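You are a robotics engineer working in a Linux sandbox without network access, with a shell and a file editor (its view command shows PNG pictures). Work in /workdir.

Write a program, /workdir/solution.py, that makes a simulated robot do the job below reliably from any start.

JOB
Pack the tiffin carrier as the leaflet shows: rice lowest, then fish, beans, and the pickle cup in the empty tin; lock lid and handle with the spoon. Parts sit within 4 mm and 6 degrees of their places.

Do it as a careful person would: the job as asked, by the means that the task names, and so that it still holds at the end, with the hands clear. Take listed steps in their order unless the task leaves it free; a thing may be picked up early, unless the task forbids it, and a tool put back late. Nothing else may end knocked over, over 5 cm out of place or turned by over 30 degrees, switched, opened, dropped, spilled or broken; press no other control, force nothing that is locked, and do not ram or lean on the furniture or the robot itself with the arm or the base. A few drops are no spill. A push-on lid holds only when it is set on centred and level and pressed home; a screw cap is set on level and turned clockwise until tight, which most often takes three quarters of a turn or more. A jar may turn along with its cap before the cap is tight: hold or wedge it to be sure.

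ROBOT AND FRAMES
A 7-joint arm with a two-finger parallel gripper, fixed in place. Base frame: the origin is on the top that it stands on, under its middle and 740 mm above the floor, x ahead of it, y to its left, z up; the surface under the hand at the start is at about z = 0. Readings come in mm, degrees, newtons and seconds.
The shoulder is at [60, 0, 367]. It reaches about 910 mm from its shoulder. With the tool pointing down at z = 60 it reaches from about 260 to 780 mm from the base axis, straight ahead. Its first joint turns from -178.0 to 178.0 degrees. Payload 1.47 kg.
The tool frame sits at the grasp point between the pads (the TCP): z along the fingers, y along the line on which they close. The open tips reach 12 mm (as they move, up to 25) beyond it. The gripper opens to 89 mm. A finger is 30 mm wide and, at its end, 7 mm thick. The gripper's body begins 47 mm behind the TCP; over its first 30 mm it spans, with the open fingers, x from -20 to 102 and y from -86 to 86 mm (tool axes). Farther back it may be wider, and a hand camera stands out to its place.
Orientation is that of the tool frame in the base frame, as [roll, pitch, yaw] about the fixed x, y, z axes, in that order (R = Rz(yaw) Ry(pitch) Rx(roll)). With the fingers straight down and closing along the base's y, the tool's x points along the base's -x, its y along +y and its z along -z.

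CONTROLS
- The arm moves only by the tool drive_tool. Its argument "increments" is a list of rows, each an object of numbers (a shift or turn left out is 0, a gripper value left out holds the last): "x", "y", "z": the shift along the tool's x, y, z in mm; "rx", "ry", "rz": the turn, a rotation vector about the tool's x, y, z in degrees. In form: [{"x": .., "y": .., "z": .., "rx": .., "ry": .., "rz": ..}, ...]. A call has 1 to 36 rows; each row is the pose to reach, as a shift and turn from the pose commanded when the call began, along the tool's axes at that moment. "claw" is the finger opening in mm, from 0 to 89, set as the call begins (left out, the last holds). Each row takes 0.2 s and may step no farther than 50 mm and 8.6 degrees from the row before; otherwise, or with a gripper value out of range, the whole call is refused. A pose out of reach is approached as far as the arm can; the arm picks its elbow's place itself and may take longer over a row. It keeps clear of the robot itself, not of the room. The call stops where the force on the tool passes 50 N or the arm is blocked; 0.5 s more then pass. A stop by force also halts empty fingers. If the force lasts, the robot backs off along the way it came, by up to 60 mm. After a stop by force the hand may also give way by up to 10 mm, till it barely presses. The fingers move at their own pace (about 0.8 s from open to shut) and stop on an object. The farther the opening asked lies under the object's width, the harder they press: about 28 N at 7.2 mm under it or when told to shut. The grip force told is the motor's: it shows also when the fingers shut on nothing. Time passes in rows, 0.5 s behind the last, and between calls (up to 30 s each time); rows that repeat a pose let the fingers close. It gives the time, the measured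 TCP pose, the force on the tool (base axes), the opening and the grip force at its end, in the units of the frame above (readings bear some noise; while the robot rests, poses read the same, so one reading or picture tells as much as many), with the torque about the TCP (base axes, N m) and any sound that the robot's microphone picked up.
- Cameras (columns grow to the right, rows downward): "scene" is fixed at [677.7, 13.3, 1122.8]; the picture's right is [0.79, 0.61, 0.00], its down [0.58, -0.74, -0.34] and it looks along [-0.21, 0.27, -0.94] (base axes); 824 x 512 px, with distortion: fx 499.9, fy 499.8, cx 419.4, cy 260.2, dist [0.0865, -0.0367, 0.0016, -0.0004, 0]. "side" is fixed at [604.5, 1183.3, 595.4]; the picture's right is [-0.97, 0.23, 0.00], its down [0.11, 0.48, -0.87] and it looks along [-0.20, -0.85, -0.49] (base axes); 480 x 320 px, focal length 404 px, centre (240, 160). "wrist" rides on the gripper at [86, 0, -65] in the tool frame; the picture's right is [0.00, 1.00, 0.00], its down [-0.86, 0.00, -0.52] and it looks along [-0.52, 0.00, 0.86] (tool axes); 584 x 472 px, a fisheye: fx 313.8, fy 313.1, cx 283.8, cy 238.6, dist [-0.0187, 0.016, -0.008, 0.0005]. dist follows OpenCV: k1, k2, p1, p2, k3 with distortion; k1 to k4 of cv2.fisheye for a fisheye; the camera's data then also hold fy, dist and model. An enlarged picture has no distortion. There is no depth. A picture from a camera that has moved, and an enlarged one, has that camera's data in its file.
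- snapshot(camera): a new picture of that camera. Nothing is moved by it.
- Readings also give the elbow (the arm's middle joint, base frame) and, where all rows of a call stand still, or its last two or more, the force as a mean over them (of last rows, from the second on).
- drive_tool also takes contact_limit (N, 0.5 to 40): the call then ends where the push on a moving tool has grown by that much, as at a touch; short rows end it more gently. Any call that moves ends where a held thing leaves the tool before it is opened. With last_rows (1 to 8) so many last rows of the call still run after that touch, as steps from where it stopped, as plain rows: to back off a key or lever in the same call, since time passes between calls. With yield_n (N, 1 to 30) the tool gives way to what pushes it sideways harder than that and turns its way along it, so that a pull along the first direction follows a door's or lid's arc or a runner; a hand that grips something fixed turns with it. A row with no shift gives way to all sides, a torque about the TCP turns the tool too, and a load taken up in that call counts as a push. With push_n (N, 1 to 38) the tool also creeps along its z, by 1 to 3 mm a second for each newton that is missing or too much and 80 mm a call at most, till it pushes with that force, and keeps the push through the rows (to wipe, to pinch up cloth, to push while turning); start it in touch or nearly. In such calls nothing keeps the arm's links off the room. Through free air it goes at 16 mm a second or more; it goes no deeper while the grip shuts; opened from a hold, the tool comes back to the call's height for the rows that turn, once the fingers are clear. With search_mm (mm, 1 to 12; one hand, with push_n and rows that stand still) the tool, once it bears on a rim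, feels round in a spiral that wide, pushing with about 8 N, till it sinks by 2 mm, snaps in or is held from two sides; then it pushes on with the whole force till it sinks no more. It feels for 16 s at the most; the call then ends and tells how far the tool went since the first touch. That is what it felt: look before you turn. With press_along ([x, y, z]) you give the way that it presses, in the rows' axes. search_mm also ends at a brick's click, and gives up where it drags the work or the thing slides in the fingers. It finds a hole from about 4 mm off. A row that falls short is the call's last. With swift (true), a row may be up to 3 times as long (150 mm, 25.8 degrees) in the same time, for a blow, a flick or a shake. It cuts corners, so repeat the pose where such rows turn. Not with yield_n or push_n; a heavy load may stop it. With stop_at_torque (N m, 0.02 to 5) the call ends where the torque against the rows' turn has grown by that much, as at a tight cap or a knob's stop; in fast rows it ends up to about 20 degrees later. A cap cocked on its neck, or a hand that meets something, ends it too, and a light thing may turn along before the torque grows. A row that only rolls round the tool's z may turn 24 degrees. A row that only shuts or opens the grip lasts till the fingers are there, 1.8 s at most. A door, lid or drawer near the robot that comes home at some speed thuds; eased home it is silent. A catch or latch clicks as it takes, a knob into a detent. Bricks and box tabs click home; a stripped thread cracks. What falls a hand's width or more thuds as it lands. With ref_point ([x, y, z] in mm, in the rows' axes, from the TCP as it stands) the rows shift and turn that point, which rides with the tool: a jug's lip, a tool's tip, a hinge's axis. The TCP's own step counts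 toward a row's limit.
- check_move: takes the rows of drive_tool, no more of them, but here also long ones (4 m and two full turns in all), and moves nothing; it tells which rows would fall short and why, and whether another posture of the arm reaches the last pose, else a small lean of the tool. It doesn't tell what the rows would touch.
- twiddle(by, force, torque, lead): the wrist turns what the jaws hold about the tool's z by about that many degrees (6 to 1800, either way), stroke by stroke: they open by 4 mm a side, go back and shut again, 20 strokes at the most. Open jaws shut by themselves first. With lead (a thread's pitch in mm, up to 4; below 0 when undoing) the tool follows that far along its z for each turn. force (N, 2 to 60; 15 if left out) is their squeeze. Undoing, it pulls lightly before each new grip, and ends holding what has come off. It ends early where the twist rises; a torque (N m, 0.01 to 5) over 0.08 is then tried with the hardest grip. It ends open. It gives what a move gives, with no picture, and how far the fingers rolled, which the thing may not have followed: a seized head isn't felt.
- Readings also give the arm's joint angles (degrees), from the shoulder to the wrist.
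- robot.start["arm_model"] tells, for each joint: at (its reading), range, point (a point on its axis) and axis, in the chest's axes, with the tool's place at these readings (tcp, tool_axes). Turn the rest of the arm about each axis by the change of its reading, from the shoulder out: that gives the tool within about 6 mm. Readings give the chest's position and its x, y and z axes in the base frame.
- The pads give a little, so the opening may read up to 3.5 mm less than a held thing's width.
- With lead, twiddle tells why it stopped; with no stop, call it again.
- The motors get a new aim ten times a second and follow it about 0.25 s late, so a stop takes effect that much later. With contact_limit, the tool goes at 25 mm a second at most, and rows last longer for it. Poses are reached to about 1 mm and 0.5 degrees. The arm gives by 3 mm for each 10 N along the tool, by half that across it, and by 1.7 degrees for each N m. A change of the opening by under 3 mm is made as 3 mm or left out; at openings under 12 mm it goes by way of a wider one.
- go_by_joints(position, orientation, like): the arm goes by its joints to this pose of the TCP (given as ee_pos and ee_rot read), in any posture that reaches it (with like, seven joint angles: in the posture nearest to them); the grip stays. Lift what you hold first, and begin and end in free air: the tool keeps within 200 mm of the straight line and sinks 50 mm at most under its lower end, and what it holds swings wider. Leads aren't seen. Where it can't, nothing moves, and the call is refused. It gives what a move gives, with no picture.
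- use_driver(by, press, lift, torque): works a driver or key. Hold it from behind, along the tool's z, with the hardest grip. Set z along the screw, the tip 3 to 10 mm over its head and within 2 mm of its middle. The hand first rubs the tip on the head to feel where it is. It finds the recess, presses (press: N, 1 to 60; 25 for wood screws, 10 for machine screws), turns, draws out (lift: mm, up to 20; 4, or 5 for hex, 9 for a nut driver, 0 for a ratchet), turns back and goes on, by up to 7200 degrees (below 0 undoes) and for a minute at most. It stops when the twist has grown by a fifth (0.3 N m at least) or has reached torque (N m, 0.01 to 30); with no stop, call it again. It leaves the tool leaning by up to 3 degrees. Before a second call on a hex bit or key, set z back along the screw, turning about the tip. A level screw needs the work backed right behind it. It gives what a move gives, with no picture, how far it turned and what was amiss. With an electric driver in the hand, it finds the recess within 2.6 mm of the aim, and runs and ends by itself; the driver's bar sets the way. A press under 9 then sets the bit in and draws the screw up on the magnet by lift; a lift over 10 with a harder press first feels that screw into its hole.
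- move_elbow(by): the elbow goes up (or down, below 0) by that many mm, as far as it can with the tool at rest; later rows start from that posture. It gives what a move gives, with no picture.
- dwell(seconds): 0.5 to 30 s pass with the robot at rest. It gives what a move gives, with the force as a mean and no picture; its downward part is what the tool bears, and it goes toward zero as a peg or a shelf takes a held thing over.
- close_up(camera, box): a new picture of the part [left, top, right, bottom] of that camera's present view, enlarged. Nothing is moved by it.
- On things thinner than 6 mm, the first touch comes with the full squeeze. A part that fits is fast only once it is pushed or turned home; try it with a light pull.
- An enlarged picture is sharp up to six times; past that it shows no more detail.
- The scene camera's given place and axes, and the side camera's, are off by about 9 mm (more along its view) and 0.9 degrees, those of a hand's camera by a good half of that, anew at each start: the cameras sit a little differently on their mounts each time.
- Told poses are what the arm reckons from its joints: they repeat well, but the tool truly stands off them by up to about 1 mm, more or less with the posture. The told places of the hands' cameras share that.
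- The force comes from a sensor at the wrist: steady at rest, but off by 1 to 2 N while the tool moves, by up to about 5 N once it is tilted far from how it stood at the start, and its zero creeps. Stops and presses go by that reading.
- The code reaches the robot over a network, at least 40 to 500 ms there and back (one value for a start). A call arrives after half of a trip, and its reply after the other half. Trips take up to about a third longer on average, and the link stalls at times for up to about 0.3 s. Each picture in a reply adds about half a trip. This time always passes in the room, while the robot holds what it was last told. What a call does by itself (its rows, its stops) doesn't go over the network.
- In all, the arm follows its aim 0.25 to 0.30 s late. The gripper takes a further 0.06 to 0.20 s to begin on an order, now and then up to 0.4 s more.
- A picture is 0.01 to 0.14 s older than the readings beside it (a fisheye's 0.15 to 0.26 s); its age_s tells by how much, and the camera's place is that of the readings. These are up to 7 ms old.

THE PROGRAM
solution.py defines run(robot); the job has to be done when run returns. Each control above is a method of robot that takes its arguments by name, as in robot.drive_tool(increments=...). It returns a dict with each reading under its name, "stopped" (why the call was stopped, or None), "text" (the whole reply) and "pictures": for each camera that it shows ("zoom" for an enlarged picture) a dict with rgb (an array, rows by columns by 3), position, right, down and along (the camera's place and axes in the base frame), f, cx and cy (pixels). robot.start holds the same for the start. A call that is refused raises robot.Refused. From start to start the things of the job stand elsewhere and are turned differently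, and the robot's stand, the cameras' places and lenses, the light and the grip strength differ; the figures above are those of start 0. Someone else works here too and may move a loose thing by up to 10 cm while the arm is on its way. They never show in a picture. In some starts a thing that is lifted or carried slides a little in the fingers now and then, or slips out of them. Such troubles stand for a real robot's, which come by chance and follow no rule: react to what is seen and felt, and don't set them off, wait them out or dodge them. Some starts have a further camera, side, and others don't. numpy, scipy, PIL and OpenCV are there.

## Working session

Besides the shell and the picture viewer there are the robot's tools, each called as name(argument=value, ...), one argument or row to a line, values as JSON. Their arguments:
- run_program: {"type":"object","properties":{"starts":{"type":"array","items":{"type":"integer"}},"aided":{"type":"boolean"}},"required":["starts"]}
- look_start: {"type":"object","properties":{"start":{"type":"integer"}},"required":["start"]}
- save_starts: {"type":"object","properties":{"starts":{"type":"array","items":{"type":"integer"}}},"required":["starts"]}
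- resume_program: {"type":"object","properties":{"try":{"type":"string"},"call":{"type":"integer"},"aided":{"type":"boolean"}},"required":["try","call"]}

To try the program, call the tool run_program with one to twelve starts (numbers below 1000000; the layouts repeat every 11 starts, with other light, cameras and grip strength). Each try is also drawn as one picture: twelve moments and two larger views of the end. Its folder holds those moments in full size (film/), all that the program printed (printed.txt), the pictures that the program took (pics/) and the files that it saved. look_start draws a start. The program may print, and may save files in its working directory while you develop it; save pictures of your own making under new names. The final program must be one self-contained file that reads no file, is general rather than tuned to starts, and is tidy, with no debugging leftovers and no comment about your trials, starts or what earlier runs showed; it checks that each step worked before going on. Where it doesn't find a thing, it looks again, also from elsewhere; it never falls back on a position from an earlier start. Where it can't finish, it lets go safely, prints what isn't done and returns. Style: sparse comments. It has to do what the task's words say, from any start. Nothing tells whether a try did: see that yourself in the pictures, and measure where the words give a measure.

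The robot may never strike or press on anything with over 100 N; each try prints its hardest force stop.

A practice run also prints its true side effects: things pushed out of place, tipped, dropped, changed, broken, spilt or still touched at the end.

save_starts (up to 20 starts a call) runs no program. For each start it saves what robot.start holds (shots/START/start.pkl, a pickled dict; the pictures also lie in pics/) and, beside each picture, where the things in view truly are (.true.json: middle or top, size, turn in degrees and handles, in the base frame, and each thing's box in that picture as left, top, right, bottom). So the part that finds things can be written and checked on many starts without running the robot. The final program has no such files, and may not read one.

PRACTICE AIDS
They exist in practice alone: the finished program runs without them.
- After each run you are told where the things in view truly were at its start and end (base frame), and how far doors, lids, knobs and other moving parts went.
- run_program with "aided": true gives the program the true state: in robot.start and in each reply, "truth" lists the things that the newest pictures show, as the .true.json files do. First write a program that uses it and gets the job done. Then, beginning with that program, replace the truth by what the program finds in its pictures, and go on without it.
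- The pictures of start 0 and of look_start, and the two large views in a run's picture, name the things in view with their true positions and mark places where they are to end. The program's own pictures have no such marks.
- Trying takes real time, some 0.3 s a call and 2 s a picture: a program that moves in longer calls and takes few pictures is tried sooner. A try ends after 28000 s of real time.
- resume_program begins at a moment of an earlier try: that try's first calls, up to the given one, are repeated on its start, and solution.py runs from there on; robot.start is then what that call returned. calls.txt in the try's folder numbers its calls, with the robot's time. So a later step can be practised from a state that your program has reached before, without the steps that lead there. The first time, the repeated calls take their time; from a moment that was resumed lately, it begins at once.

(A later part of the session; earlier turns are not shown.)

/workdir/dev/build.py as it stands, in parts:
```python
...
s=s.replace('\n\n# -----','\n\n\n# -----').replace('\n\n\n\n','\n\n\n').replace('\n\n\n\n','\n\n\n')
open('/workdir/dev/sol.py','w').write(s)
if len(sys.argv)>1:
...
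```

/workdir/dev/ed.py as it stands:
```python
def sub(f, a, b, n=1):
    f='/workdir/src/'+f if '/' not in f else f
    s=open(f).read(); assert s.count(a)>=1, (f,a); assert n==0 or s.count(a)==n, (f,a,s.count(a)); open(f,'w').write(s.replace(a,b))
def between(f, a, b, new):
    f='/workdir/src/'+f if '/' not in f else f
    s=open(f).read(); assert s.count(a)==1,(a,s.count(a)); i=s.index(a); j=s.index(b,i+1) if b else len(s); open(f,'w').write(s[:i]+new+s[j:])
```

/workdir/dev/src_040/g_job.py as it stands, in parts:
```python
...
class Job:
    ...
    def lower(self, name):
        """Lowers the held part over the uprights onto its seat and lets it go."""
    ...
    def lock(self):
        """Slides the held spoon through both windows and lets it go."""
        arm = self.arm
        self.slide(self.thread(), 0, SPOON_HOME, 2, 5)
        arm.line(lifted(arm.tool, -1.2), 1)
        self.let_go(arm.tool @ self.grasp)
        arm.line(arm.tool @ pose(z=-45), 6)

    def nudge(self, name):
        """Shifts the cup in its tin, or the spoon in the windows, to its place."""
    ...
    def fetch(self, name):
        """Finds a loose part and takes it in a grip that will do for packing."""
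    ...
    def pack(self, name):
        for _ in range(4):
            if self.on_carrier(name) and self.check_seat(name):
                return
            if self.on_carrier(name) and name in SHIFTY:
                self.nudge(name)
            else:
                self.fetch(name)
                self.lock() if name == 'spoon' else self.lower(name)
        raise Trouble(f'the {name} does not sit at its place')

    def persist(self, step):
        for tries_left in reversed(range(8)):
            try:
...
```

run_program(
  starts=[105,106,107,108,109,110,111,112,113,114,115],
  aided=true,
)

```text
start 105: the program ran to its end; ended at 864 s after 378 calls; force stops 0; side effects: none; picture: runs/040_start105/film.png
truly, at the start (base frame, mm): carrier frame middle [469.0, 60.0, 106.0], turned -24.0 degrees; rice tin middle [403.0, -206.0, 23.0], turned -120.0 degrees; chilli fish tin middle [659.0, 136.0, 23.0], turned 75.0 degrees; bean tin middle [281.0, -44.0, 23.0], turned 52.0 degrees; empty tin middle [552.0, 250.0, 23.0], turned 32.0 degrees; pickle cup middle [215.0, -336.0, 15.0], turned 119.0 degrees; carrier lid middle [131.0, -180.0, 13.0], turned 55.0 degrees; carrying handle middle [727.0, 319.0, 30.0], turned -13.0 degrees; locking spoon middle [553.0, -68.0, 19.0], turned 55.0 degrees; leaflet middle [259.0, 329.0, 133.0], turned 62.0 degrees; spoon rest middle [546.0, -78.0, 10.0], turned 55.0 degrees
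truly, at the end (base frame, mm): carrier frame middle [469.0, 60.0, 106.0], turned -24.0 degrees; rice tin middle [469.0, 60.0, 27.0], turned -24.0 degrees; chilli fish tin middle [469.0, 60.0, 67.0], turned -24.0 degrees; bean tin middle [470.0, 59.0, 107.0], turned 157.0 degrees; empty tin middle [470.0, 61.0, 147.0], turned -23.0 degrees; pickle cup middle [468.0, 60.0, 144.0], turned -175.0 degrees; carrier lid middle [470.0, 60.0, 177.0], turned 157.0 degrees; carrying handle middle [471.0, 61.0, 207.0], turned -24.0 degrees; locking spoon middle [482.0, 54.0, 190.0], turned -24.0 degrees; spoon rest middle [546.0, -78.0, 10.0], turned 55.0 degrees
Trouble: the bean tin has moved.
The carrier is packed and locked.

start 106: the program ran to its end; ended at 761 s after 330 calls; force stops 0; side effects: none; picture: runs/040_start106/film.png
truly, at the start (base frame, mm): carrier frame middle [243.0, 305.0, 106.0], turned -180.0 degrees; rice tin middle [481.0, 11.0, 23.0], turned 126.0 degrees; chilli fish tin middle [435.0, 470.0, 23.0], turned 34.0 degrees; bean tin middle [205.0, 116.0, 23.0], turned 55.0 degrees; empty tin middle [252.0, 489.0, 23.0], turned 136.0 degrees; pickle cup middle [366.0, -161.0, 15.0], turned -33.0 degrees; carrier lid middle [249.0, -116.0, 13.0], turned 78.0 degrees; carrying handle middle [216.0, 726.0, 30.0], turned 18.0 degrees; locking spoon middle [356.0, 237.0, 19.0], turned 77.0 degrees; spoon rest middle [354.0, 225.0, 10.0], turned 77.0 degrees; leaflet middle [22.0, 476.0, 133.0], turned 95.0 degrees
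truly, at the end (base frame, mm): carrier frame middle [244.0, 306.0, 106.0], turned -180.0 degrees; rice tin middle [244.0, 306.0, 27.0], turned -180.0 degrees; chilli fish tin middle [244.0, 307.0, 67.0], turned 0.0 degrees; bean tin middle [243.0, 307.0, 107.0], turned 0.0 degrees; empty tin middle [244.0, 307.0, 147.0], turned 0.0 degrees; pickle cup middle [243.0, 305.0, 144.0], turned 27.0 degrees; carrier lid middle [244.0, 307.0, 177.0], turned -180.0 degrees; carrying handle middle [244.0, 307.0, 207.0], turned 0.0 degrees; locking spoon middle [258.0, 307.0, 190.0], turned 0.0 degrees; spoon rest middle [354.0, 225.0, 10.0], turned 77.0 degrees; leaflet middle [22.0, 476.0, 133.0], turned 95.0 degrees
The carrier is packed and locked.

start 107: the program ran to its end; ended at 877 s after 359 calls; force stops 0; side effects: none; picture: runs/040_start107/film.png
truly, at the start (base frame, mm): carrier frame middle [481.0, -152.0, 106.0], turned -64.0 degrees; rice tin middle [264.0, -346.0, 23.0], turned 150.0 degrees; chilli fish tin middle [616.0, -299.0, 23.0], turned 179.0 degrees; bean tin middle [283.0, -178.0, 23.0], turned 10.0 degrees; empty tin middle [658.0, -127.0, 23.0], turned -15.0 degrees; pickle cup middle [97.0, -410.0, 15.0], turned -9.0 degrees; carrier lid middle [56.0, -308.0, 13.0], turned -3.0 degrees; carrying handle middle [808.0, -288.0, 30.0], turned 155.0 degrees; locking spoon middle [522.0, -415.0, 19.0], turned -12.0 degrees; leaflet middle [620.0, 97.0, 133.0], turned 13.0 degrees
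truly, at the end (base frame, mm): carrier frame middle [481.0, -152.0, 106.0], turned -64.0 degrees; rice tin middle [482.0, -152.0, 27.0], turned 117.0 degrees; chilli fish tin middle [482.0, -152.0, 67.0], turned 117.0 degrees; bean tin middle [482.0, -152.0, 107.0], turned -63.0 degrees; empty tin middle [482.0, -152.0, 147.0], turned -63.0 degrees; pickle cup middle [482.0, -151.0, 144.0], turned 47.0 degrees; carrier lid middle [482.0, -151.0, 177.0], turned 116.0 degrees; carrying handle middle [482.0, -152.0, 207.0], turned 117.0 degrees; locking spoon middle [487.0, -164.0, 190.0], turned -64.0 degrees; leaflet middle [620.0, 97.0, 133.0], turned 13.0 degrees
The carrier is packed and locked.

start 108: the program ran to its end; ended at 811 s after 343 calls; force stops 0; side effects: none; picture: runs/040_start108/film.png
truly, at the start (base frame, mm): carrier frame middle [442.0, 45.0, 106.0], turned -35.0 degrees; rice tin middle [336.0, -207.0, 23.0], turned -33.0 degrees; chilli fish tin middle [670.0, 80.0, 23.0], turned -151.0 degrees; bean tin middle [294.0, -34.0, 23.0], turned -128.0 degrees; empty tin middle [565.0, 172.0, 23.0], turned 39.0 degrees; pickle cup middle [304.0, -380.0, 15.0], turned 86.0 degrees; carrier lid middle [164.0, -337.0, 13.0], turned 84.0 degrees; carrying handle middle [771.0, 171.0, 30.0], turned 118.0 degrees; locking spoon middle [522.0, -75.0, 19.0], turned 42.0 degrees; leaflet middle [328.0, 330.0, 133.0], turned 44.0 degrees
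truly, at the end (base frame, mm): carrier frame middle [443.0, 45.0, 106.0], turned -35.0 degrees; rice tin middle [443.0, 46.0, 27.0], turned -35.0 degrees; chilli fish tin middle [443.0, 46.0, 67.0], turned 145.0 degrees; bean tin middle [442.0, 45.0, 107.0], turned -35.0 degrees; empty tin middle [443.0, 45.0, 147.0], turned -35.0 degrees; pickle cup middle [443.0, 44.0, 144.0], turned 141.0 degrees; carrier lid middle [444.0, 45.0, 177.0], turned 145.0 degrees; carrying handle middle [443.0, 46.0, 207.0], turned 145.0 degrees; locking spoon middle [455.0, 38.0, 190.0], turned -35.0 degrees; leaflet middle [328.0, 330.0, 133.0], turned 44.0 degrees; spoon rest middle [513.0, -83.0, 10.0], turned 42.0 degrees
The carrier is packed and locked.

start 109: the program ran to its end; ended at 823 s after 352 calls; force stops 0; side effects: none; picture: runs/040_start109/film.png
truly, at the start (base frame, mm): carrier frame middle [369.0, 171.0, 106.0], turned -75.0 degrees; rice tin middle [521.0, -22.0, 23.0], turned -158.0 degrees; chilli fish tin middle [491.0, 418.0, 23.0], turned -95.0 degrees; bean tin middle [293.0, 18.0, 23.0], turned 90.0 degrees; empty tin middle [345.0, 362.0, 23.0], turned 94.0 degrees; pickle cup middle [549.0, -144.0, 15.0], turned 93.0 degrees; carrier lid middle [268.0, -167.0, 13.0], turned 92.0 degrees; carrying handle middle [482.0, 570.0, 30.0], turned -10.0 degrees; locking spoon middle [529.0, 232.0, 19.0], turned 94.0 degrees; spoon rest middle [530.0, 220.0, 10.0], turned 94.0 degrees; leaflet middle [148.0, 366.0, 133.0], turned 91.0 degrees
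truly, at the end (base frame, mm): carrier frame middle [369.0, 171.0, 106.0], turned -75.0 degrees; rice tin middle [368.0, 171.0, 27.0], turned -74.0 degrees; chilli fish tin middle [369.0, 171.0, 67.0], turned -75.0 degrees; bean tin middle [369.0, 171.0, 107.0], turned 105.0 degrees; empty tin middle [370.0, 172.0, 147.0], turned 105.0 degrees; pickle cup middle [370.0, 172.0, 144.0], turned -163.0 degrees; carrier lid middle [370.0, 173.0, 177.0], turned 105.0 degrees; carrying handle middle [370.0, 171.0, 207.0], turned 105.0 degrees; locking spoon middle [365.0, 187.0, 190.0], turned 105.0 degrees; spoon rest middle [530.0, 220.0, 10.0], turned 94.0 degrees; leaflet middle [148.0, 366.0, 133.0], turned 91.0 degrees
The carrier is packed and locked.

start 110: the program ran to its end; ended at 786 s after 333 calls; force stops 0; side effects: none; picture: runs/040_start110/film.png
truly, at the start (base frame, mm): carrier frame middle [347.0, 258.0, 106.0], turned -38.0 degrees; rice tin middle [556.0, 8.0, 23.0], turned 59.0 degrees; chilli fish tin middle [497.0, 540.0, 23.0], turned -136.0 degrees; bean tin middle [283.0, 82.0, 23.0], turned 65.0 degrees; empty tin middle [268.0, 480.0, 23.0], turned -59.0 degrees; pickle cup middle [407.0, 66.0, 15.0], turned -23.0 degrees; carrier lid middle [266.0, -117.0, 13.0], turned 79.0 degrees; carrying handle middle [263.0, 713.0, 30.0], turned 42.0 degrees; locking spoon middle [519.0, 228.0, 19.0], turned 80.0 degrees; leaflet middle [63.0, 481.0, 133.0], turned 87.0 degrees
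truly, at the end (base frame, mm): carrier frame middle [348.0, 259.0, 106.0], turned -37.0 degrees; rice tin middle [348.0, 259.0, 27.0], turned -37.0 degrees; chilli fish tin middle [347.0, 259.0, 67.0], turned 143.0 degrees; bean tin middle [347.0, 259.0, 107.0], turned -37.0 degrees; empty tin middle [348.0, 259.0, 147.0], turned 143.0 degrees; pickle cup middle [347.0, 258.0, 144.0], turned -31.0 degrees; carrier lid middle [348.0, 259.0, 177.0], turned 144.0 degrees; carrying handle middle [348.0, 260.0, 207.0], turned -36.0 degrees; locking spoon middle [361.0, 249.0, 190.0], turned -37.0 degrees; leaflet middle [63.0, 481.0, 133.0], turned 87.0 degrees; spoon rest middle [517.0, 216.0, 10.0], turned 80.0 degrees
The carrier is packed and locked.

start 111: the program ran to its end; ended at 742 s after 336 calls; force stops 0; side effects: none; picture: runs/040_start111/film.png
truly, at the start (base frame, mm): carrier frame middle [442.0, -19.0, 106.0], turned -41.0 degrees; rice tin middle [382.0, -203.0, 23.0], turned 146.0 degrees; chilli fish tin middle [682.0, 58.0, 23.0], turned 20.0 degrees; bean tin middle [259.0, -111.0, 23.0], turned 49.0 degrees; empty tin middle [532.0, 160.0, 23.0], turned -66.0 degrees; pickle cup middle [318.0, -296.0, 15.0], turned -68.0 degrees; carrier lid middle [151.0, -312.0, 13.0], turned -131.0 degrees; carrying handle middle [676.0, 308.0, 30.0], turned -178.0 degrees; locking spoon middle [557.0, -99.0, 19.0], turned 53.0 degrees; leaflet middle [414.0, 316.0, 133.0], turned 45.0 degrees; spoon rest middle [549.0, -109.0, 10.0], turned 53.0 degrees
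truly, at the end (base frame, mm): carrier frame middle [442.0, -19.0, 106.0], turned -42.0 degrees; rice tin middle [442.0, -18.0, 27.0], turned 138.0 degrees; chilli fish tin middle [442.0, -19.0, 67.0], turned -42.0 degrees; bean tin middle [442.0, -18.0, 107.0], turned -42.0 degrees; empty tin middle [442.0, -17.0, 147.0], turned -42.0 degrees; pickle cup middle [440.0, -18.0, 144.0], turned -20.0 degrees; carrier lid middle [443.0, -18.0, 177.0], turned -41.0 degrees; carrying handle middle [441.0, -19.0, 207.0], turned 138.0 degrees; locking spoon middle [453.0, -29.0, 190.0], turned -42.0 degrees; leaflet middle [414.0, 316.0, 133.0], turned 45.0 degrees; spoon rest middle [549.0, -109.0, 10.0], turned 53.0 degrees
The carrier is packed and locked.

start 112: the program ran to its end; ended at 989 s after 375 calls; force stops 0; side effects: none; picture: runs/040_start112/film.png
truly, at the start (base frame, mm): carrier frame middle [423.0, 133.0, 106.0], turned -64.0 degrees; rice tin middle [403.0, -111.0, 23.0], turned 32.0 degrees; chilli fish tin middle [750.0, 219.0, 23.0], turned 69.0 degrees; bean tin middle [240.0, 75.0, 23.0], turned 47.0 degrees; empty tin middle [586.0, 258.0, 23.0], turned -128.0 degrees; pickle cup middle [295.0, -323.0, 15.0], turned -143.0 degrees; carrier lid middle [227.0, -198.0, 13.0], turned 15.0 degrees; carrying handle middle [661.0, 399.0, 30.0], turned 55.0 degrees; locking spoon middle [558.0, -9.0, 19.0], turned 38.0 degrees; spoon rest middle [548.0, -16.0, 10.0], turned 38.0 degrees
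truly, at the end (base frame, mm): carrier frame middle [423.0, 134.0, 106.0], turned -65.0 degrees; rice tin middle [424.0, 135.0, 27.0], turned -65.0 degrees; chilli fish tin middle [424.0, 133.0, 67.0], turned -65.0 degrees; bean tin middle [424.0, 133.0, 107.0], turned -64.0 degrees; empty tin middle [423.0, 133.0, 147.0], turned 116.0 degrees; pickle cup middle [423.0, 132.0, 144.0], turned -117.0 degrees; carrier lid middle [422.0, 134.0, 177.0], turned 115.0 degrees; carrying handle middle [424.0, 134.0, 207.0], turned -65.0 degrees; locking spoon middle [428.0, 121.0, 190.0], turned -65.0 degrees; leaflet middle [378.0, 462.0, 133.0], turned 51.0 degrees; spoon rest middle [548.0, -16.0, 10.0], turned 38.0 degrees
Trouble: the empty tin has moved.
The carrier is packed and locked.

start 113: the program ran to its end; ended at 897 s after 367 calls; force stops 0; side effects: none; picture: runs/040_start113/film.png
truly, at the start (base frame, mm): carrier frame middle [432.0, 105.0, 106.0], turned 41.0 degrees; rice tin middle [385.0, -80.0, 23.0], turned -101.0 degrees; chilli fish tin middle [703.0, 281.0, 23.0], turned -151.0 degrees; bean tin middle [236.0, 54.0, 23.0], turned 48.0 degrees; empty tin middle [512.0, 220.0, 23.0], turned -40.0 degrees; pickle cup middle [349.0, -281.0, 15.0], turned 140.0 degrees; carrier lid middle [181.0, -150.0, 13.0], turned 91.0 degrees; carrying handle middle [553.0, 407.0, 30.0], turned -81.0 degrees; locking spoon middle [617.0, 8.0, 19.0], turned 43.0 degrees; leaflet middle [315.0, 430.0, 133.0], turned 42.0 degrees; spoon rest middle [608.0, 0.0, 10.0], turned 43.0 degrees
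truly, at the end (base frame, mm): carrier frame middle [432.0, 105.0, 106.0], turned 41.0 degrees; rice tin middle [433.0, 105.0, 27.0], turned 40.0 degrees; chilli fish tin middle [432.0, 106.0, 67.0], turned -140.0 degrees; bean tin middle [432.0, 105.0, 107.0], turned 41.0 degrees; empty tin middle [432.0, 105.0, 147.0], turned 41.0 degrees; pickle cup middle [432.0, 105.0, 144.0], turned -179.0 degrees; carrier lid middle [433.0, 105.0, 177.0], turned -139.0 degrees; carrying handle middle [432.0, 105.0, 207.0], turned -140.0 degrees; locking spoon middle [443.0, 115.0, 190.0], turned 41.0 degrees; leaflet middle [315.0, 430.0, 133.0], turned 42.0 degrees; spoon rest middle [608.0, 0.0, 10.0], turned 43.0 degrees
Trouble: stopped in row 4: the held thing left the tool.
The carrier is packed and locked.

start 114: the program ran to its end; ended at 766 s after 335 calls; force stops 0; side effects: none; picture: runs/040_start114/film.png
truly, at the start (base frame, mm): carrier frame middle [489.0, -241.0, 106.0], turned 140.0 degrees; rice tin middle [183.0, -179.0, 23.0], turned 141.0 degrees; chilli fish tin middle [705.0, -524.0, 23.0], turned -131.0 degrees; bean tin middle [410.0, -93.0, 23.0], turned 140.0 degrees; empty tin middle [629.0, -369.0, 23.0], turned 158.0 degrees; pickle cup middle [358.0, -270.0, 15.0], turned 119.0 degrees; carrier lid middle [257.0, 84.0, 13.0], turned -44.0 degrees; carrying handle middle [493.0, -460.0, 30.0], turned 20.0 degrees; locking spoon middle [287.0, -376.0, 19.0], turned -54.0 degrees; spoon rest middle [279.0, -366.0, 10.0], turned -54.0 degrees
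truly, at the end (base frame, mm): carrier frame middle [488.0, -241.0, 106.0], turned 140.0 degrees; rice tin middle [489.0, -241.0, 27.0], turned 140.0 degrees; chilli fish tin middle [488.0, -241.0, 67.0], turned -40.0 degrees; bean tin middle [487.0, -242.0, 107.0], turned 139.0 degrees; empty tin middle [488.0, -242.0, 147.0], turned 139.0 degrees; pickle cup middle [488.0, -240.0, 144.0], turned -161.0 degrees; carrier lid middle [489.0, -241.0, 177.0], turned -41.0 degrees; carrying handle middle [489.0, -243.0, 207.0], turned -41.0 degrees; locking spoon middle [501.0, -251.0, 190.0], turned -41.0 degrees; spoon rest middle [279.0, -366.0, 10.0], turned -54.0 degrees; leaflet middle [786.0, -114.0, 133.0], turned -35.0 degrees
The carrier is packed and locked.

start 115: the program ran to its end; ended at 788 s after 336 calls; force stops 0; side effects: none; picture: runs/040_start115/film.png
truly, at the start (base frame, mm): carrier frame middle [354.0, 261.0, 106.0], turned -111.0 degrees; rice tin middle [453.0, 60.0, 23.0], turned -164.0 degrees; chilli fish tin middle [454.0, 456.0, 23.0], turned -156.0 degrees; bean tin middle [274.0, 75.0, 23.0], turned -93.0 degrees; empty tin middle [251.0, 471.0, 23.0], turned 166.0 degrees; pickle cup middle [506.0, -92.0, 15.0], turned 167.0 degrees; carrier lid middle [238.0, -129.0, 13.0], turned 92.0 degrees; carrying handle middle [442.0, 650.0, 30.0], turned -69.0 degrees; locking spoon middle [485.0, 263.0, 19.0], turned 83.0 degrees; leaflet middle [17.0, 477.0, 133.0], turned 88.0 degrees
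truly, at the end (base frame, mm): carrier frame middle [354.0, 261.0, 106.0], turned -111.0 degrees; rice tin middle [355.0, 261.0, 27.0], turned -112.0 degrees; chilli fish tin middle [355.0, 261.0, 67.0], turned -111.0 degrees; bean tin middle [356.0, 261.0, 107.0], turned 69.0 degrees; empty tin middle [354.0, 261.0, 147.0], turned -112.0 degrees; pickle cup middle [353.0, 260.0, 144.0], turned -154.0 degrees; carrier lid middle [354.0, 261.0, 177.0], turned -111.0 degrees; carrying handle middle [355.0, 261.0, 207.0], turned -111.0 degrees; locking spoon middle [361.0, 276.0, 190.0], turned 69.0 degrees; spoon rest middle [483.0, 251.0, 10.0], turned 83.0 degrees
The carrier is packed and locked.
```

```bash
cd /workdir; python3 dev/sumry.py 040 2>&1 | cut -c1-200 | head -70; grep -c unwind runs/040_*/log.txt
```

```text
105 L6 102:mv bean 90 | 103:Trouble: the bean tin has moved. | OK 863s
106 L7 OK 760s
107 L8 OK 875s
108 L9 OK 810s
109 L10 OK 821s
110 L0 OK 785s
111 L1 OK 741s
112 L2 141:mv empty 97 | 142:Trouble: the empty tin has moved. | OK 988s
113 L3 114:SLIP | 114:SLIP | OK 896s
114 L4 73:down fish | OK 765s
115 L5 OK 787s
runs/040_start105/log.txt:0
runs/040_start106/log.txt:0
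runs/040_start107/log.txt:0
runs/040_start108/log.txt:0
runs/040_start109/log.txt:0
runs/040_start110/log.txt:0
runs/040_start111/log.txt:2
runs/040_start112/log.txt:0
runs/040_start113/log.txt:0
runs/040_start114/log.txt:0
runs/040_start115/log.txt:1
```

View /workdir/runs/040_start113/film.png

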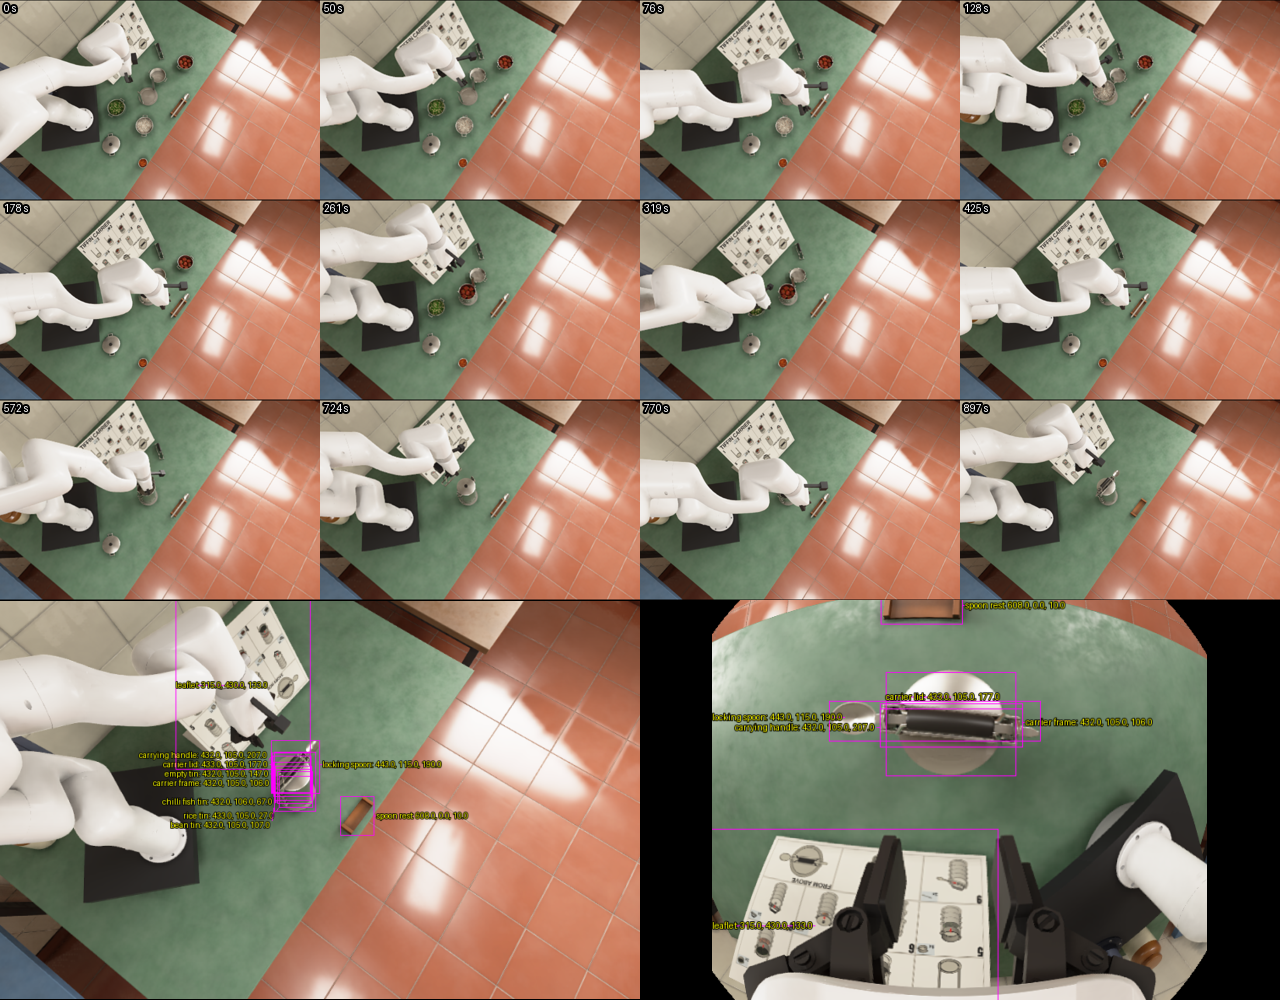

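```bash
cd /workdir; grep -n -A5 unwind runs/040_start111/log.txt runs/040_start115/log.txt | cut -c1-190; grep -h "REFUSED\|go_by_joints" runs/040_*/log.txt | cut -c1-160; grep -h '  ! ' runs/040_*/log.txt | grep -v "contact\|touch" | cut -c1-220 | head
```

```text
runs/040_start111/log.txt:7:[14 38] unwind None [-14.4 402.9 320.8 106.1 -27.9   0.1] [  50.  -10.  -74.  122.   16.   73. -121.]
runs/040_start111/log.txt-8-[16 44]    move_elbow [ 612. -143.  381.] [   7.   20.  -27.   84.   10.   78. -112.]
runs/040_start111/log.txt-9-[17 45]    move_elbow [ 612. -142.  380.] [   7.   20.  -27.   84.   10.   78. -112.]
runs/040_start111/log.txt-10-[22 57] calib [-2.2  3.2 10.5  0.  -2.   1.7] [441.6 -18.5   0.  138.6]
runs/040_start111/log.txt-11-[24 62] measure frame v10 0.62 [442.2 -19.4  -0.2 138.6] ([442.0, -19.0], 0.0, -41.0, 0)
runs/040_start111/log.txt-12-[26 62] search v11 fisheye rice tin 0.73 fish tin 0.78 bean tin 0.88 empty tin 0.57 cup 0.90 lid 0.29 handle 0.90 spoon 0.91 rest 0.58 leaflet 0.04
--
runs/040_start111/log.txt:135:[288 650] unwind None [-18.3 481.1 221.   67.5 -14.1  -0.1] [ 124.   -9. -146.  128.   13.   40.  -81.]
runs/040_start111/log.txt-136-[290 654]    move_elbow [ 600. -179.  380.] [ 135.  -21. -146.   84.  -12.   78.  -60.]
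runs/040_start111/log.txt-137-[291 658]    go_by_joints [ 600. -179.  380.] [-19.  18.   1.  84.  -0.  77. -67.]
runs/040_start111/log.txt-138-[293 663] measure spoon v102 0.84 [555.6 -99.8  13.8  52.5   0.1  -0.1] ([557.0, -99.0], 15.0, 53.0, 0)
runs/040_start111/log.txt-139-[300 674] grasp spoon v103 0.80 d=0.9 off [-0.3 -0.2  0.4 -0.1 -0.   0.3] at [ 554.9 -100.4   33.8   52.4    0.1   -0.1] ([556.0, -99.0], 35.0, 52.0, 0) F [ 0.6
runs/040_start111/log.txt-140-[302 683] measure frame v104 0.69 [442.4 -18.   -0.3 138.1] ([442.0, -19.0], 0.0, -42.0, 0)
--
runs/040_start115/log.txt:58:[125 324] unwind None [ 47.9 374.4 276.   20.1  -0.   -0.5] [-96.  18. 145. 141. -13.  55. -10.]
runs/040_start115/log.txt-59-[127 329]    move_elbow [444. 422. 380.] [-121.  -19.  166.   84.    5.   77.  -23.]
runs/040_start115/log.txt-60-[128 333]    go_by_joints [443. 422. 379.] [ 46.  18.   2.  85.  -1.  76. -20.]
runs/040_start115/log.txt-61-[130 337] measure frame v47 0.62 [354.5 261.1   0.   69.2] ([354.0, 261.0], 0.0, -111.0, 0)
runs/040_start115/log.txt-62-[131 337] seat v48 0.84 [ 0.7  0.4  0.2 -0.   0.1 -0.1]
runs/040_start115/log.txt-63-[133 342] measure frame v49 0.62 [355.3 260.5   0.5  69.2] ([354.0, 261.0], 0.0, -111.0, 0)
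[65 198]    go_by_joints [477. 169. 380.] [  4. -20.  16. 135.   8.  45.  -6.]
[291 658]    go_by_joints [ 600. -179.  380.] [-19.  18.   1.  84.  -0.  77. -67.]
[128 333]    go_by_joints [443. 422. 379.] [ 46.  18.   2.  85.  -1.  76. -20.]
[48 131]   ! drive_tool stopped in row 7: the force on the tool changed by as much as was asked; the commanded pose now lies on the row's line, as far along as the tool got [] [450.6, 16.3, 58.4] F [-0.3, -0.3, -1.5] w 5
[87 224]   ! drive_tool stopped in row 7: the force on the tool changed by as much as was asked; the commanded pose now lies on the row's line, as far along as the tool got [] [450.0, 18.0, 98.5] F [-0.6, -0.4, -1.7] w 5
[134 346]   ! drive_tool stopped in row 7: the force on the tool changed by as much as was asked; the commanded pose now lies on the row's line, as far along as the tool got [] [488.2, 102.9, 138.0] F [-0.1, -0.4, -1.2] 
[170 428]   ! drive_tool stopped in row 8: the force on the tool changed by as much as was asked; the commanded pose now lies on the row's line, as far along as the tool got [] [451.2, 17.4, 177.5] F [-0.4, -0.3, 1.0] w 
[207 512]   ! drive_tool stopped in row 7: the force on the tool changed by as much as was asked; the commanded pose now lies on the row's line, as far along as the tool got [] [472.6, 60.1, 158.1] F [0.4, 0.0, 1.0] w 47
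[260 630]   ! drive_tool stopped in row 6: the force on the tool changed by as much as was asked; the commanded pose now lies on the row's line, as far along as the tool got [] [472.3, 62.6, 205.0] F [0.3, -0.1, 1.5] w 1
[50 144]   ! drive_tool stopped in row 6: the force on the tool changed by as much as was asked; the commanded pose now lies on the row's line, as far along as the tool got [] [243.8, 352.4, 58.0] F [0.2, 0.1, -2.1] w 5.
[84 224]   ! drive_tool stopped in row 7: the force on the tool changed by as much as was asked; the commanded pose now lies on the row's line, as far along as the tool got [] [244.1, 353.4, 98.5] F [0.2, 0.0, -1.8] w 5.
[118 307]   ! drive_tool stopped in row 8: the force on the tool changed by as much as was asked; the commanded pose now lies on the row's line, as far along as the tool got [] [244.9, 259.8, 139.5] F [-0.2, -0.4, -1.3] 
[155 390]   ! drive_tool stopped in row 8: the force on the tool changed by as much as was asked; the commanded pose now lies on the row's line, as far along as the tool got [] [245.3, 353.4, 178.1] F [-0.1, 0.0, 0.4] w 
```

```bash
cd /workdir; cat > /tmp/e.py <<'EOF'
import sys; sys.path.insert(0,'/workdir/dev')
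from ed import *
sub('g_job.py', '''                self.nudge(name)
            else:
                self.fetch(name)
                self.lock() if name == 'spoon' else self.lower(name)
''', '''                self.nudge(name)
                continue
            self.fetch(name)
            if name == 'spoon':
                self.lock()
            else:
                self.lower(name)
''')
EOF
python3 /tmp/e.py; python3 dev/build.py final; python3 -m py_compile solution.py && wc -l solution.py; grep -n -i "truth\|open(\|pickle\.\|debug\|TODO\|start [0-9]\|trial" solution.py; python3 -m pyflakes solution.py 2>&1 | head; grep -n '#' solution.py; cp solution.py dev/final_041.py; md5sum solution.py
```

```text
1466 solution.py
python3.13: No module named pyflakes
26:# ------------------------------------------------------------------ poses and solids
108:# ------------------------------------------------------------------ the things
187:# edges: for exact fits; solids: for clearance and hiding; patches and turns: for the rough search;
188:# lie: the thing's pose over the place that the search finds.
246:# ------------------------------------------------------------------ pictures
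361:# ------------------------------------------------------------------ exact fits to edges
472:# ------------------------------------------------------------------ room for the arm
638:# ------------------------------------------------------------------ the robot
748:# ------------------------------------------------------------------ the job
759:# opening, width, release: the jaws before, during and after the grip; creep: how far they feel on for the table;
760:# righting: for a fallen thing, the tool poses in the thing's frame by which it is put down upright.
824:# seat: height in the carrier; grips: those that do for packing; spare: those that only do for moving it;
825:# fallen: those for a part that has fallen over.
864:    # ---- what is where
1065:    # ---- taking
1215:    # ---- placing
1390:    # ---- the steps
d480b803054dc719ee3dc09fd8b50455  solution.py
```

run_program(
  starts=[200,201,202,203,204,205,206,207,208,209,210],
)

```text
start 200: the program ran to its end; ended at 767 s after 336 calls; force stops 0; side effects: none; picture: runs/041_start200/film.png
truly, at the start (base frame, mm): carrier frame middle [423.0, 133.0, 106.0], turned -64.0 degrees; rice tin middle [403.0, -111.0, 23.0], turned 32.0 degrees; chilli fish tin middle [750.0, 219.0, 23.0], turned 69.0 degrees; bean tin middle [240.0, 75.0, 23.0], turned 47.0 degrees; empty tin middle [586.0, 258.0, 23.0], turned -128.0 degrees; pickle cup middle [295.0, -322.0, 15.0], turned -143.0 degrees; carrier lid middle [227.0, -198.0, 13.0], turned 15.0 degrees; carrying handle middle [661.0, 400.0, 30.0], turned 55.0 degrees; locking spoon middle [558.0, -8.0, 19.0], turned 38.0 degrees; spoon rest middle [548.0, -16.0, 10.0], turned 38.0 degrees; leaflet middle [377.0, 462.0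, 133.0], turned 51.0 degrees
truly, at the end (base frame, mm): carrier frame middle [423.0, 133.0, 106.0], turned -64.0 degrees; rice tin middle [423.0, 132.0, 27.0], turned -64.0 degrees; chilli fish tin middle [423.0, 134.0, 67.0], turned -65.0 degrees; bean tin middle [423.0, 133.0, 107.0], turned -64.0 degrees; empty tin middle [424.0, 132.0, 147.0], turned 115.0 degrees; pickle cup middle [422.0, 133.0, 144.0], turned -117.0 degrees; carrier lid middle [422.0, 133.0, 177.0], turned 115.0 degrees; carrying handle middle [424.0, 133.0, 207.0], turned -65.0 degrees; locking spoon middle [428.0, 119.0, 190.0], turned -64.0 degrees; leaflet middle [377.0, 462.0, 133.0], turned 51.0 degrees; spoon rest middle [549.0, -16.0, 10.0], turned 38.0 degrees
The carrier is packed and locked.

start 201: the program ran to its end; ended at 790 s after 370 calls; force stops 0; side effects: none; picture: runs/041_start201/film.png
truly, at the start (base frame, mm): carrier frame middle [432.0, 105.0, 106.0], turned 41.0 degrees; rice tin middle [385.0, -80.0, 23.0], turned -101.0 degrees; chilli fish tin middle [703.0, 281.0, 23.0], turned -151.0 degrees; bean tin middle [236.0, 54.0, 23.0], turned 48.0 degrees; empty tin middle [512.0, 220.0, 23.0], turned -40.0 degrees; pickle cup middle [349.0, -281.0, 15.0], turned 140.0 degrees; carrier lid middle [181.0, -150.0, 13.0], turned 91.0 degrees; carrying handle middle [553.0, 407.0, 30.0], turned -81.0 degrees; locking spoon middle [617.0, 8.0, 19.0], turned 43.0 degrees; leaflet middle [315.0, 430.0, 133.0], turned 42.0 degrees; spoon rest middle [608.0, 0.0, 10.0], turned 43.0 degrees
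truly, at the end (base frame, mm): carrier frame middle [432.0, 105.0, 106.0], turned 40.0 degrees; rice tin middle [433.0, 105.0, 27.0], turned 40.0 degrees; chilli fish tin middle [433.0, 104.0, 67.0], turned -140.0 degrees; bean tin middle [434.0, 105.0, 107.0], turned 40.0 degrees; empty tin middle [433.0, 105.0, 147.0], turned 40.0 degrees; pickle cup middle [433.0, 104.0, 144.0], turned -179.0 degrees; carrier lid middle [433.0, 105.0, 177.0], turned -140.0 degrees; carrying handle middle [433.0, 105.0, 207.0], turned -140.0 degrees; locking spoon middle [443.0, 114.0, 190.0], turned 40.0 degrees; spoon rest middle [608.0, 0.0, 10.0], turned 43.0 degrees
The carrier is packed and locked.

start 202: the program ran to its end; ended at 1002 s after 437 calls; force stops 0; side effects: none; picture: runs/041_start202/film.png
truly, at the start (base frame, mm): carrier frame middle [489.0, -241.0, 106.0], turned 140.0 degrees; rice tin middle [183.0, -179.0, 23.0], turned 141.0 degrees; chilli fish tin middle [705.0, -524.0, 23.0], turned -131.0 degrees; bean tin middle [410.0, -92.0, 23.0], turned 140.0 degrees; empty tin middle [629.0, -368.0, 23.0], turned 158.0 degrees; pickle cup middle [358.0, -270.0, 15.0], turned 119.0 degrees; carrier lid middle [257.0, 84.0, 13.0], turned -44.0 degrees; carrying handle middle [493.0, -460.0, 30.0], turned 20.0 degrees; locking spoon middle [287.0, -376.0, 19.0], turned -54.0 degrees; spoon rest middle [280.0, -366.0, 10.0], turned -54.0 degrees
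truly, at the end (base frame, mm): carrier frame middle [489.0, -241.0, 106.0], turned 140.0 degrees; rice tin middle [489.0, -241.0, 27.0], turned 140.0 degrees; chilli fish tin middle [489.0, -242.0, 67.0], turned -40.0 degrees; bean tin middle [489.0, -241.0, 107.0], turned 139.0 degrees; empty tin middle [489.0, -241.0, 147.0], turned 140.0 degrees; pickle cup middle [490.0, -242.0, 144.0], turned -158.0 degrees; carrier lid middle [489.0, -242.0, 177.0], turned -40.0 degrees; carrying handle middle [489.0, -242.0, 207.0], turned -41.0 degrees; locking spoon middle [501.0, -249.0, 190.0], turned -40.0 degrees; spoon rest middle [280.0, -366.0, 10.0], turned -54.0 degrees; leaflet middle [786.0, -114.0, 133.0], turned -35.0 degrees
Trouble: stopped in row 5: the held thing left the tool.
Trouble: the rice tin has moved.
Trouble: stopped in row 6: the held thing left the tool.
The carrier is packed and locked.

start 203: the program ran to its end; ended at 706 s after 333 calls; force stops 0; side effects: none; picture: runs/041_start203/film.png
truly, at the start (base frame, mm): carrier frame middle [354.0, 261.0, 106.0], turned -111.0 degrees; rice tin middle [453.0, 60.0, 23.0], turned -164.0 degrees; chilli fish tin middle [453.0, 456.0, 23.0], turned -156.0 degrees; bean tin middle [274.0, 75.0, 23.0], turned -93.0 degrees; empty tin middle [251.0, 471.0, 23.0], turned 166.0 degrees; pickle cup middle [506.0, -92.0, 15.0], turned 167.0 degrees; carrier lid middle [239.0, -129.0, 13.0], turned 92.0 degrees; carrying handle middle [442.0, 650.0, 30.0], turned -69.0 degrees; locking spoon middle [485.0, 264.0, 19.0], turned 83.0 degrees; spoon rest middle [483.0, 252.0, 10.0], turned 83.0 degrees
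truly, at the end (base frame, mm): carrier frame middle [355.0, 261.0, 106.0], turned -111.0 degrees; rice tin middle [355.0, 262.0, 27.0], turned -111.0 degrees; chilli fish tin middle [354.0, 261.0, 67.0], turned -112.0 degrees; bean tin middle [354.0, 261.0, 107.0], turned 68.0 degrees; empty tin middle [356.0, 261.0, 147.0], turned -112.0 degrees; pickle cup middle [354.0, 260.0, 144.0], turned -154.0 degrees; carrier lid middle [356.0, 262.0, 177.0], turned -112.0 degrees; carrying handle middle [355.0, 260.0, 207.0], turned -112.0 degrees; locking spoon middle [360.0, 276.0, 190.0], turned 69.0 degrees; spoon rest middle [483.0, 251.0, 10.0], turned 83.0 degrees
The carrier is packed and locked.

start 204: the program ran to its end; ended at 780 s after 344 calls; force stops 0; side effects: none; picture: runs/041_start204/film.png
truly, at the start (base frame, mm): carrier frame middle [469.0, 60.0, 106.0], turned -24.0 degrees; rice tin middle [403.0, -206.0, 23.0], turned -120.0 degrees; chilli fish tin middle [659.0, 136.0, 23.0], turned 75.0 degrees; bean tin middle [281.0, -44.0, 23.0], turned 52.0 degrees; empty tin middle [552.0, 250.0, 23.0], turned 32.0 degrees; pickle cup middle [215.0, -336.0, 15.0], turned 119.0 degrees; carrier lid middle [131.0, -180.0, 13.0], turned 55.0 degrees; carrying handle middle [727.0, 319.0, 30.0], turned -13.0 degrees; locking spoon middle [553.0, -68.0, 19.0], turned 55.0 degrees; spoon rest middle [546.0, -78.0, 10.0], turned 55.0 degrees
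truly, at the end (base frame, mm): carrier frame middle [469.0, 60.0, 106.0], turned -24.0 degrees; rice tin middle [469.0, 60.0, 27.0], turned 156.0 degrees; chilli fish tin middle [468.0, 60.0, 67.0], turned -23.0 degrees; bean tin middle [470.0, 59.0, 107.0], turned -24.0 degrees; empty tin middle [469.0, 60.0, 147.0], turned -24.0 degrees; pickle cup middle [468.0, 59.0, 144.0], turned -175.0 degrees; carrier lid middle [470.0, 60.0, 177.0], turned 157.0 degrees; carrying handle middle [470.0, 59.0, 207.0], turned -25.0 degrees; locking spoon middle [483.0, 53.0, 190.0], turned -24.0 degrees; leaflet middle [259.0, 329.0, 133.0], turned 62.0 degrees; spoon rest middle [546.0, -78.0, 10.0], turned 55.0 degrees
Trouble: the rice tin has moved.
The carrier is packed and locked.

start 205: the program ran to its end; ended at 1028 s after 451 calls; force stops 0; side effects: none; picture: runs/041_start205/film.png
truly, at the start (base frame, mm): carrier frame middle [243.0, 305.0, 106.0], turned -180.0 degrees; rice tin middle [481.0, 11.0, 23.0], turned 126.0 degrees; chilli fish tin middle [436.0, 469.0, 23.0], turned 34.0 degrees; bean tin middle [206.0, 116.0, 23.0], turned 55.0 degrees; empty tin middle [252.0, 489.0, 23.0], turned 136.0 degrees; pickle cup middle [365.0, -161.0, 15.0], turned -33.0 degrees; carrier lid middle [249.0, -116.0, 13.0], turned 78.0 degrees; carrying handle middle [216.0, 726.0, 30.0], turned 18.0 degrees; locking spoon middle [356.0, 237.0, 19.0], turned 77.0 degrees; spoon rest middle [354.0, 225.0, 10.0], turned 77.0 degrees; leaflet middle [23.0, 476.0, 133.0], turned 95.0 degrees
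truly, at the end (base frame, mm): carrier frame middle [244.0, 305.0, 106.0], turned 180.0 degrees; rice tin middle [244.0, 306.0, 27.0], turned 179.0 degrees; chilli fish tin middle [244.0, 306.0, 67.0], turned -1.0 degrees; bean tin middle [243.0, 306.0, 107.0], turned 0.0 degrees; empty tin middle [244.0, 305.0, 147.0], turned 0.0 degrees; pickle cup middle [244.0, 306.0, 144.0], turned 15.0 degrees; carrier lid middle [244.0, 305.0, 177.0], turned -179.0 degrees; carrying handle middle [244.0, 307.0, 207.0], turned 0.0 degrees; locking spoon middle [259.0, 305.0, 190.0], turned 0.0 degrees; spoon rest middle [354.0, 225.0, 10.0], turned 77.0 degrees; leaflet middle [23.0, 476.0, 133.0], turned 95.0 degrees
Trouble: stopped in row 8: the held thing left the tool.
Trouble: the lid slipped out.
Trouble: stopped in row 16: the held thing left the tool.
Trouble: stopped in row 6: the held thing left the tool.
The carrier is packed and locked.

start 206: the program ran to its end; ended at 830 s after 364 calls; force stops 0; side effects: none; picture: runs/041_start206/film.png
truly, at the start (base frame, mm): carrier frame middle [481.0, -152.0, 106.0], turned -64.0 degrees; rice tin middle [264.0, -346.0, 23.0], turned 150.0 degrees; chilli fish tin middle [616.0, -299.0, 23.0], turned 179.0 degrees; bean tin middle [283.0, -178.0, 23.0], turned 10.0 degrees; empty tin middle [658.0, -127.0, 23.0], turned -15.0 degrees; pickle cup middle [97.0, -410.0, 15.0], turned -9.0 degrees; carrier lid middle [56.0, -308.0, 13.0], turned -3.0 degrees; carrying handle middle [808.0, -288.0, 30.0], turned 155.0 degrees; locking spoon middle [522.0, -415.0, 19.0], turned -12.0 degrees
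truly, at the end (base frame, mm): carrier frame middle [482.0, -152.0, 106.0], turned -63.0 degrees; rice tin middle [482.0, -153.0, 27.0], turned 117.0 degrees; chilli fish tin middle [482.0, -152.0, 67.0], turned 117.0 degrees; bean tin middle [481.0, -152.0, 107.0], turned -63.0 degrees; empty tin middle [482.0, -153.0, 147.0], turned -63.0 degrees; pickle cup middle [482.0, -152.0, 144.0], turned 47.0 degrees; carrier lid middle [482.0, -153.0, 177.0], turned 118.0 degrees; carrying handle middle [482.0, -151.0, 207.0], turned 117.0 degrees; locking spoon middle [490.0, -165.0, 190.0], turned -63.0 degrees; leaflet middle [620.0, 97.0, 133.0], turned 13.0 degrees; spoon rest middle [510.0, -412.0, 10.0], turned -12.0 degrees
The carrier is packed and locked.

start 207: the program ran to its end; ended at 909 s after 410 calls; force stops 0; side effects: none; picture: runs/041_start207/film.png
truly, at the start (base frame, mm): carrier frame middle [442.0, 45.0, 106.0], turned -35.0 degrees; rice tin middle [336.0, -207.0, 23.0], turned -33.0 degrees; chilli fish tin middle [670.0, 80.0, 23.0], turned -151.0 degrees; bean tin middle [294.0, -34.0, 23.0], turned -128.0 degrees; empty tin middle [565.0, 172.0, 23.0], turned 39.0 degrees; pickle cup middle [304.0, -380.0, 15.0], turned 86.0 degrees; carrier lid middle [164.0, -337.0, 13.0], turned 84.0 degrees; carrying handle middle [771.0, 171.0, 30.0], turned 118.0 degrees; locking spoon middle [522.0, -75.0, 19.0], turned 42.0 degrees
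truly, at the end (base frame, mm): carrier frame middle [443.0, 45.0, 106.0], turned -35.0 degrees; rice tin middle [443.0, 45.0, 27.0], turned -35.0 degrees; chilli fish tin middle [442.0, 44.0, 67.0], turned 145.0 degrees; bean tin middle [443.0, 44.0, 107.0], turned -35.0 degrees; empty tin middle [442.0, 44.0, 147.0], turned -35.0 degrees; pickle cup middle [442.0, 44.0, 144.0], turned 141.0 degrees; carrier lid middle [443.0, 44.0, 177.0], turned 145.0 degrees; carrying handle middle [443.0, 45.0, 207.0], turned 145.0 degrees; locking spoon middle [455.0, 38.0, 190.0], turned -34.0 degrees; spoon rest middle [513.0, -83.0, 10.0], turned 41.0 degrees; leaflet middle [328.0, 330.0, 133.0], turned 44.0 degrees
Trouble: stopped in row 17: the held thing left the tool.
The carrier is packed and locked.

start 208: the program ran to its end; ended at 796 s after 353 calls; force stops 0; side effects: none; picture: runs/041_start208/film.png
truly, at the start (base frame, mm): carrier frame middle [369.0, 171.0, 106.0], turned -75.0 degrees; rice tin middle [521.0, -22.0, 23.0], turned -158.0 degrees; chilli fish tin middle [491.0, 418.0, 23.0], turned -95.0 degrees; bean tin middle [293.0, 18.0, 23.0], turned 90.0 degrees; empty tin middle [345.0, 362.0, 23.0], turned 94.0 degrees; pickle cup middle [549.0, -144.0, 15.0], turned 93.0 degrees; carrier lid middle [268.0, -167.0, 13.0], turned 92.0 degrees; carrying handle middle [482.0, 570.0, 30.0], turned -10.0 degrees; locking spoon middle [529.0, 232.0, 19.0], turned 94.0 degrees; spoon rest middle [530.0, 220.0, 10.0], turned 94.0 degrees; leaflet middle [148.0, 366.0, 133.0], turned 91.0 degrees
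truly, at the end (base frame, mm): carrier frame middle [369.0, 171.0, 106.0], turned -76.0 degrees; rice tin middle [369.0, 171.0, 27.0], turned -76.0 degrees; chilli fish tin middle [369.0, 171.0, 67.0], turned -76.0 degrees; bean tin middle [369.0, 171.0, 107.0], turned 104.0 degrees; empty tin middle [369.0, 171.0, 147.0], turned 104.0 degrees; pickle cup middle [368.0, 171.0, 144.0], turned -164.0 degrees; carrier lid middle [369.0, 171.0, 177.0], turned 105.0 degrees; carrying handle middle [369.0, 172.0, 207.0], turned 105.0 degrees; locking spoon middle [366.0, 185.0, 190.0], turned 104.0 degrees; spoon rest middle [530.0, 220.0, 10.0], turned 94.0 degrees; leaflet middle [148.0, 366.0, 133.0], turned 91.0 degrees
The carrier is packed and locked.

start 209: the program ran to its end; ended at 724 s after 319 calls; force stops 0; side effects: none; picture: runs/041_start209/film.png
truly, at the start (base frame, mm): carrier frame middle [347.0, 258.0, 106.0], turned -38.0 degrees; rice tin middle [556.0, 8.0, 23.0], turned 59.0 degrees; chilli fish tin middle [498.0, 540.0, 23.0], turned -136.0 degrees; bean tin middle [283.0, 82.0, 23.0], turned 65.0 degrees; empty tin middle [269.0, 480.0, 23.0], turned -59.0 degrees; pickle cup middle [407.0, 65.0, 15.0], turned -23.0 degrees; carrier lid middle [266.0, -117.0, 13.0], turned 79.0 degrees; carrying handle middle [263.0, 712.0, 30.0], turned 42.0 degrees; locking spoon middle [519.0, 228.0, 19.0], turned 80.0 degrees; spoon rest middle [517.0, 216.0, 10.0], turned 80.0 degrees
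truly, at the end (base frame, mm): carrier frame middle [347.0, 258.0, 106.0], turned -38.0 degrees; rice tin middle [348.0, 258.0, 27.0], turned -38.0 degrees; chilli fish tin middle [347.0, 259.0, 67.0], turned 143.0 degrees; bean tin middle [347.0, 259.0, 107.0], turned -37.0 degrees; empty tin middle [347.0, 259.0, 147.0], turned 142.0 degrees; pickle cup middle [347.0, 258.0, 144.0], turned -31.0 degrees; carrier lid middle [347.0, 258.0, 177.0], turned 143.0 degrees; carrying handle middle [348.0, 259.0, 207.0], turned -38.0 degrees; locking spoon middle [360.0, 248.0, 190.0], turned -37.0 degrees; spoon rest middle [517.0, 216.0, 10.0], turned 80.0 degrees
The carrier is packed and locked.

start 210: the program ran to its end; ended at 797 s after 355 calls; force stops 0; side effects: none; picture: runs/041_start210/film.png
truly, at the start (base frame, mm): carrier frame middle [442.0, -19.0, 106.0], turned -41.0 degrees; rice tin middle [382.0, -203.0, 23.0], turned 146.0 degrees; chilli fish tin middle [682.0, 58.0, 23.0], turned 20.0 degrees; bean tin middle [259.0, -111.0, 23.0], turned 49.0 degrees; empty tin middle [532.0, 160.0, 23.0], turned -66.0 degrees; pickle cup middle [318.0, -296.0, 15.0], turned -68.0 degrees; carrier lid middle [151.0, -312.0, 13.0], turned -131.0 degrees; carrying handle middle [676.0, 308.0, 30.0], turned -178.0 degrees; locking spoon middle [557.0, -99.0, 19.0], turned 53.0 degrees; leaflet middle [414.0, 316.0, 133.0], turned 45.0 degrees; spoon rest middle [549.0, -109.0, 10.0], turned 53.0 degrees
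truly, at the end (base frame, mm): carrier frame middle [442.0, -19.0, 106.0], turned -42.0 degrees; rice tin middle [443.0, -18.0, 27.0], turned 138.0 degrees; chilli fish tin middle [442.0, -19.0, 67.0], turned -41.0 degrees; bean tin middle [443.0, -19.0, 107.0], turned -41.0 degrees; empty tin middle [443.0, -19.0, 147.0], turned -41.0 degrees; pickle cup middle [442.0, -18.0, 144.0], turned -20.0 degrees; carrier lid middle [442.0, -19.0, 177.0], turned -41.0 degrees; carrying handle middle [443.0, -18.0, 207.0], turned 138.0 degrees; locking spoon middle [454.0, -29.0, 190.0], turned -42.0 degrees; leaflet middle [414.0, 316.0, 133.0], turned 45.0 degrees; spoon rest middle [549.0, -109.0, 10.0], turned 53.0 degrees
The carrier is packed and locked.
```

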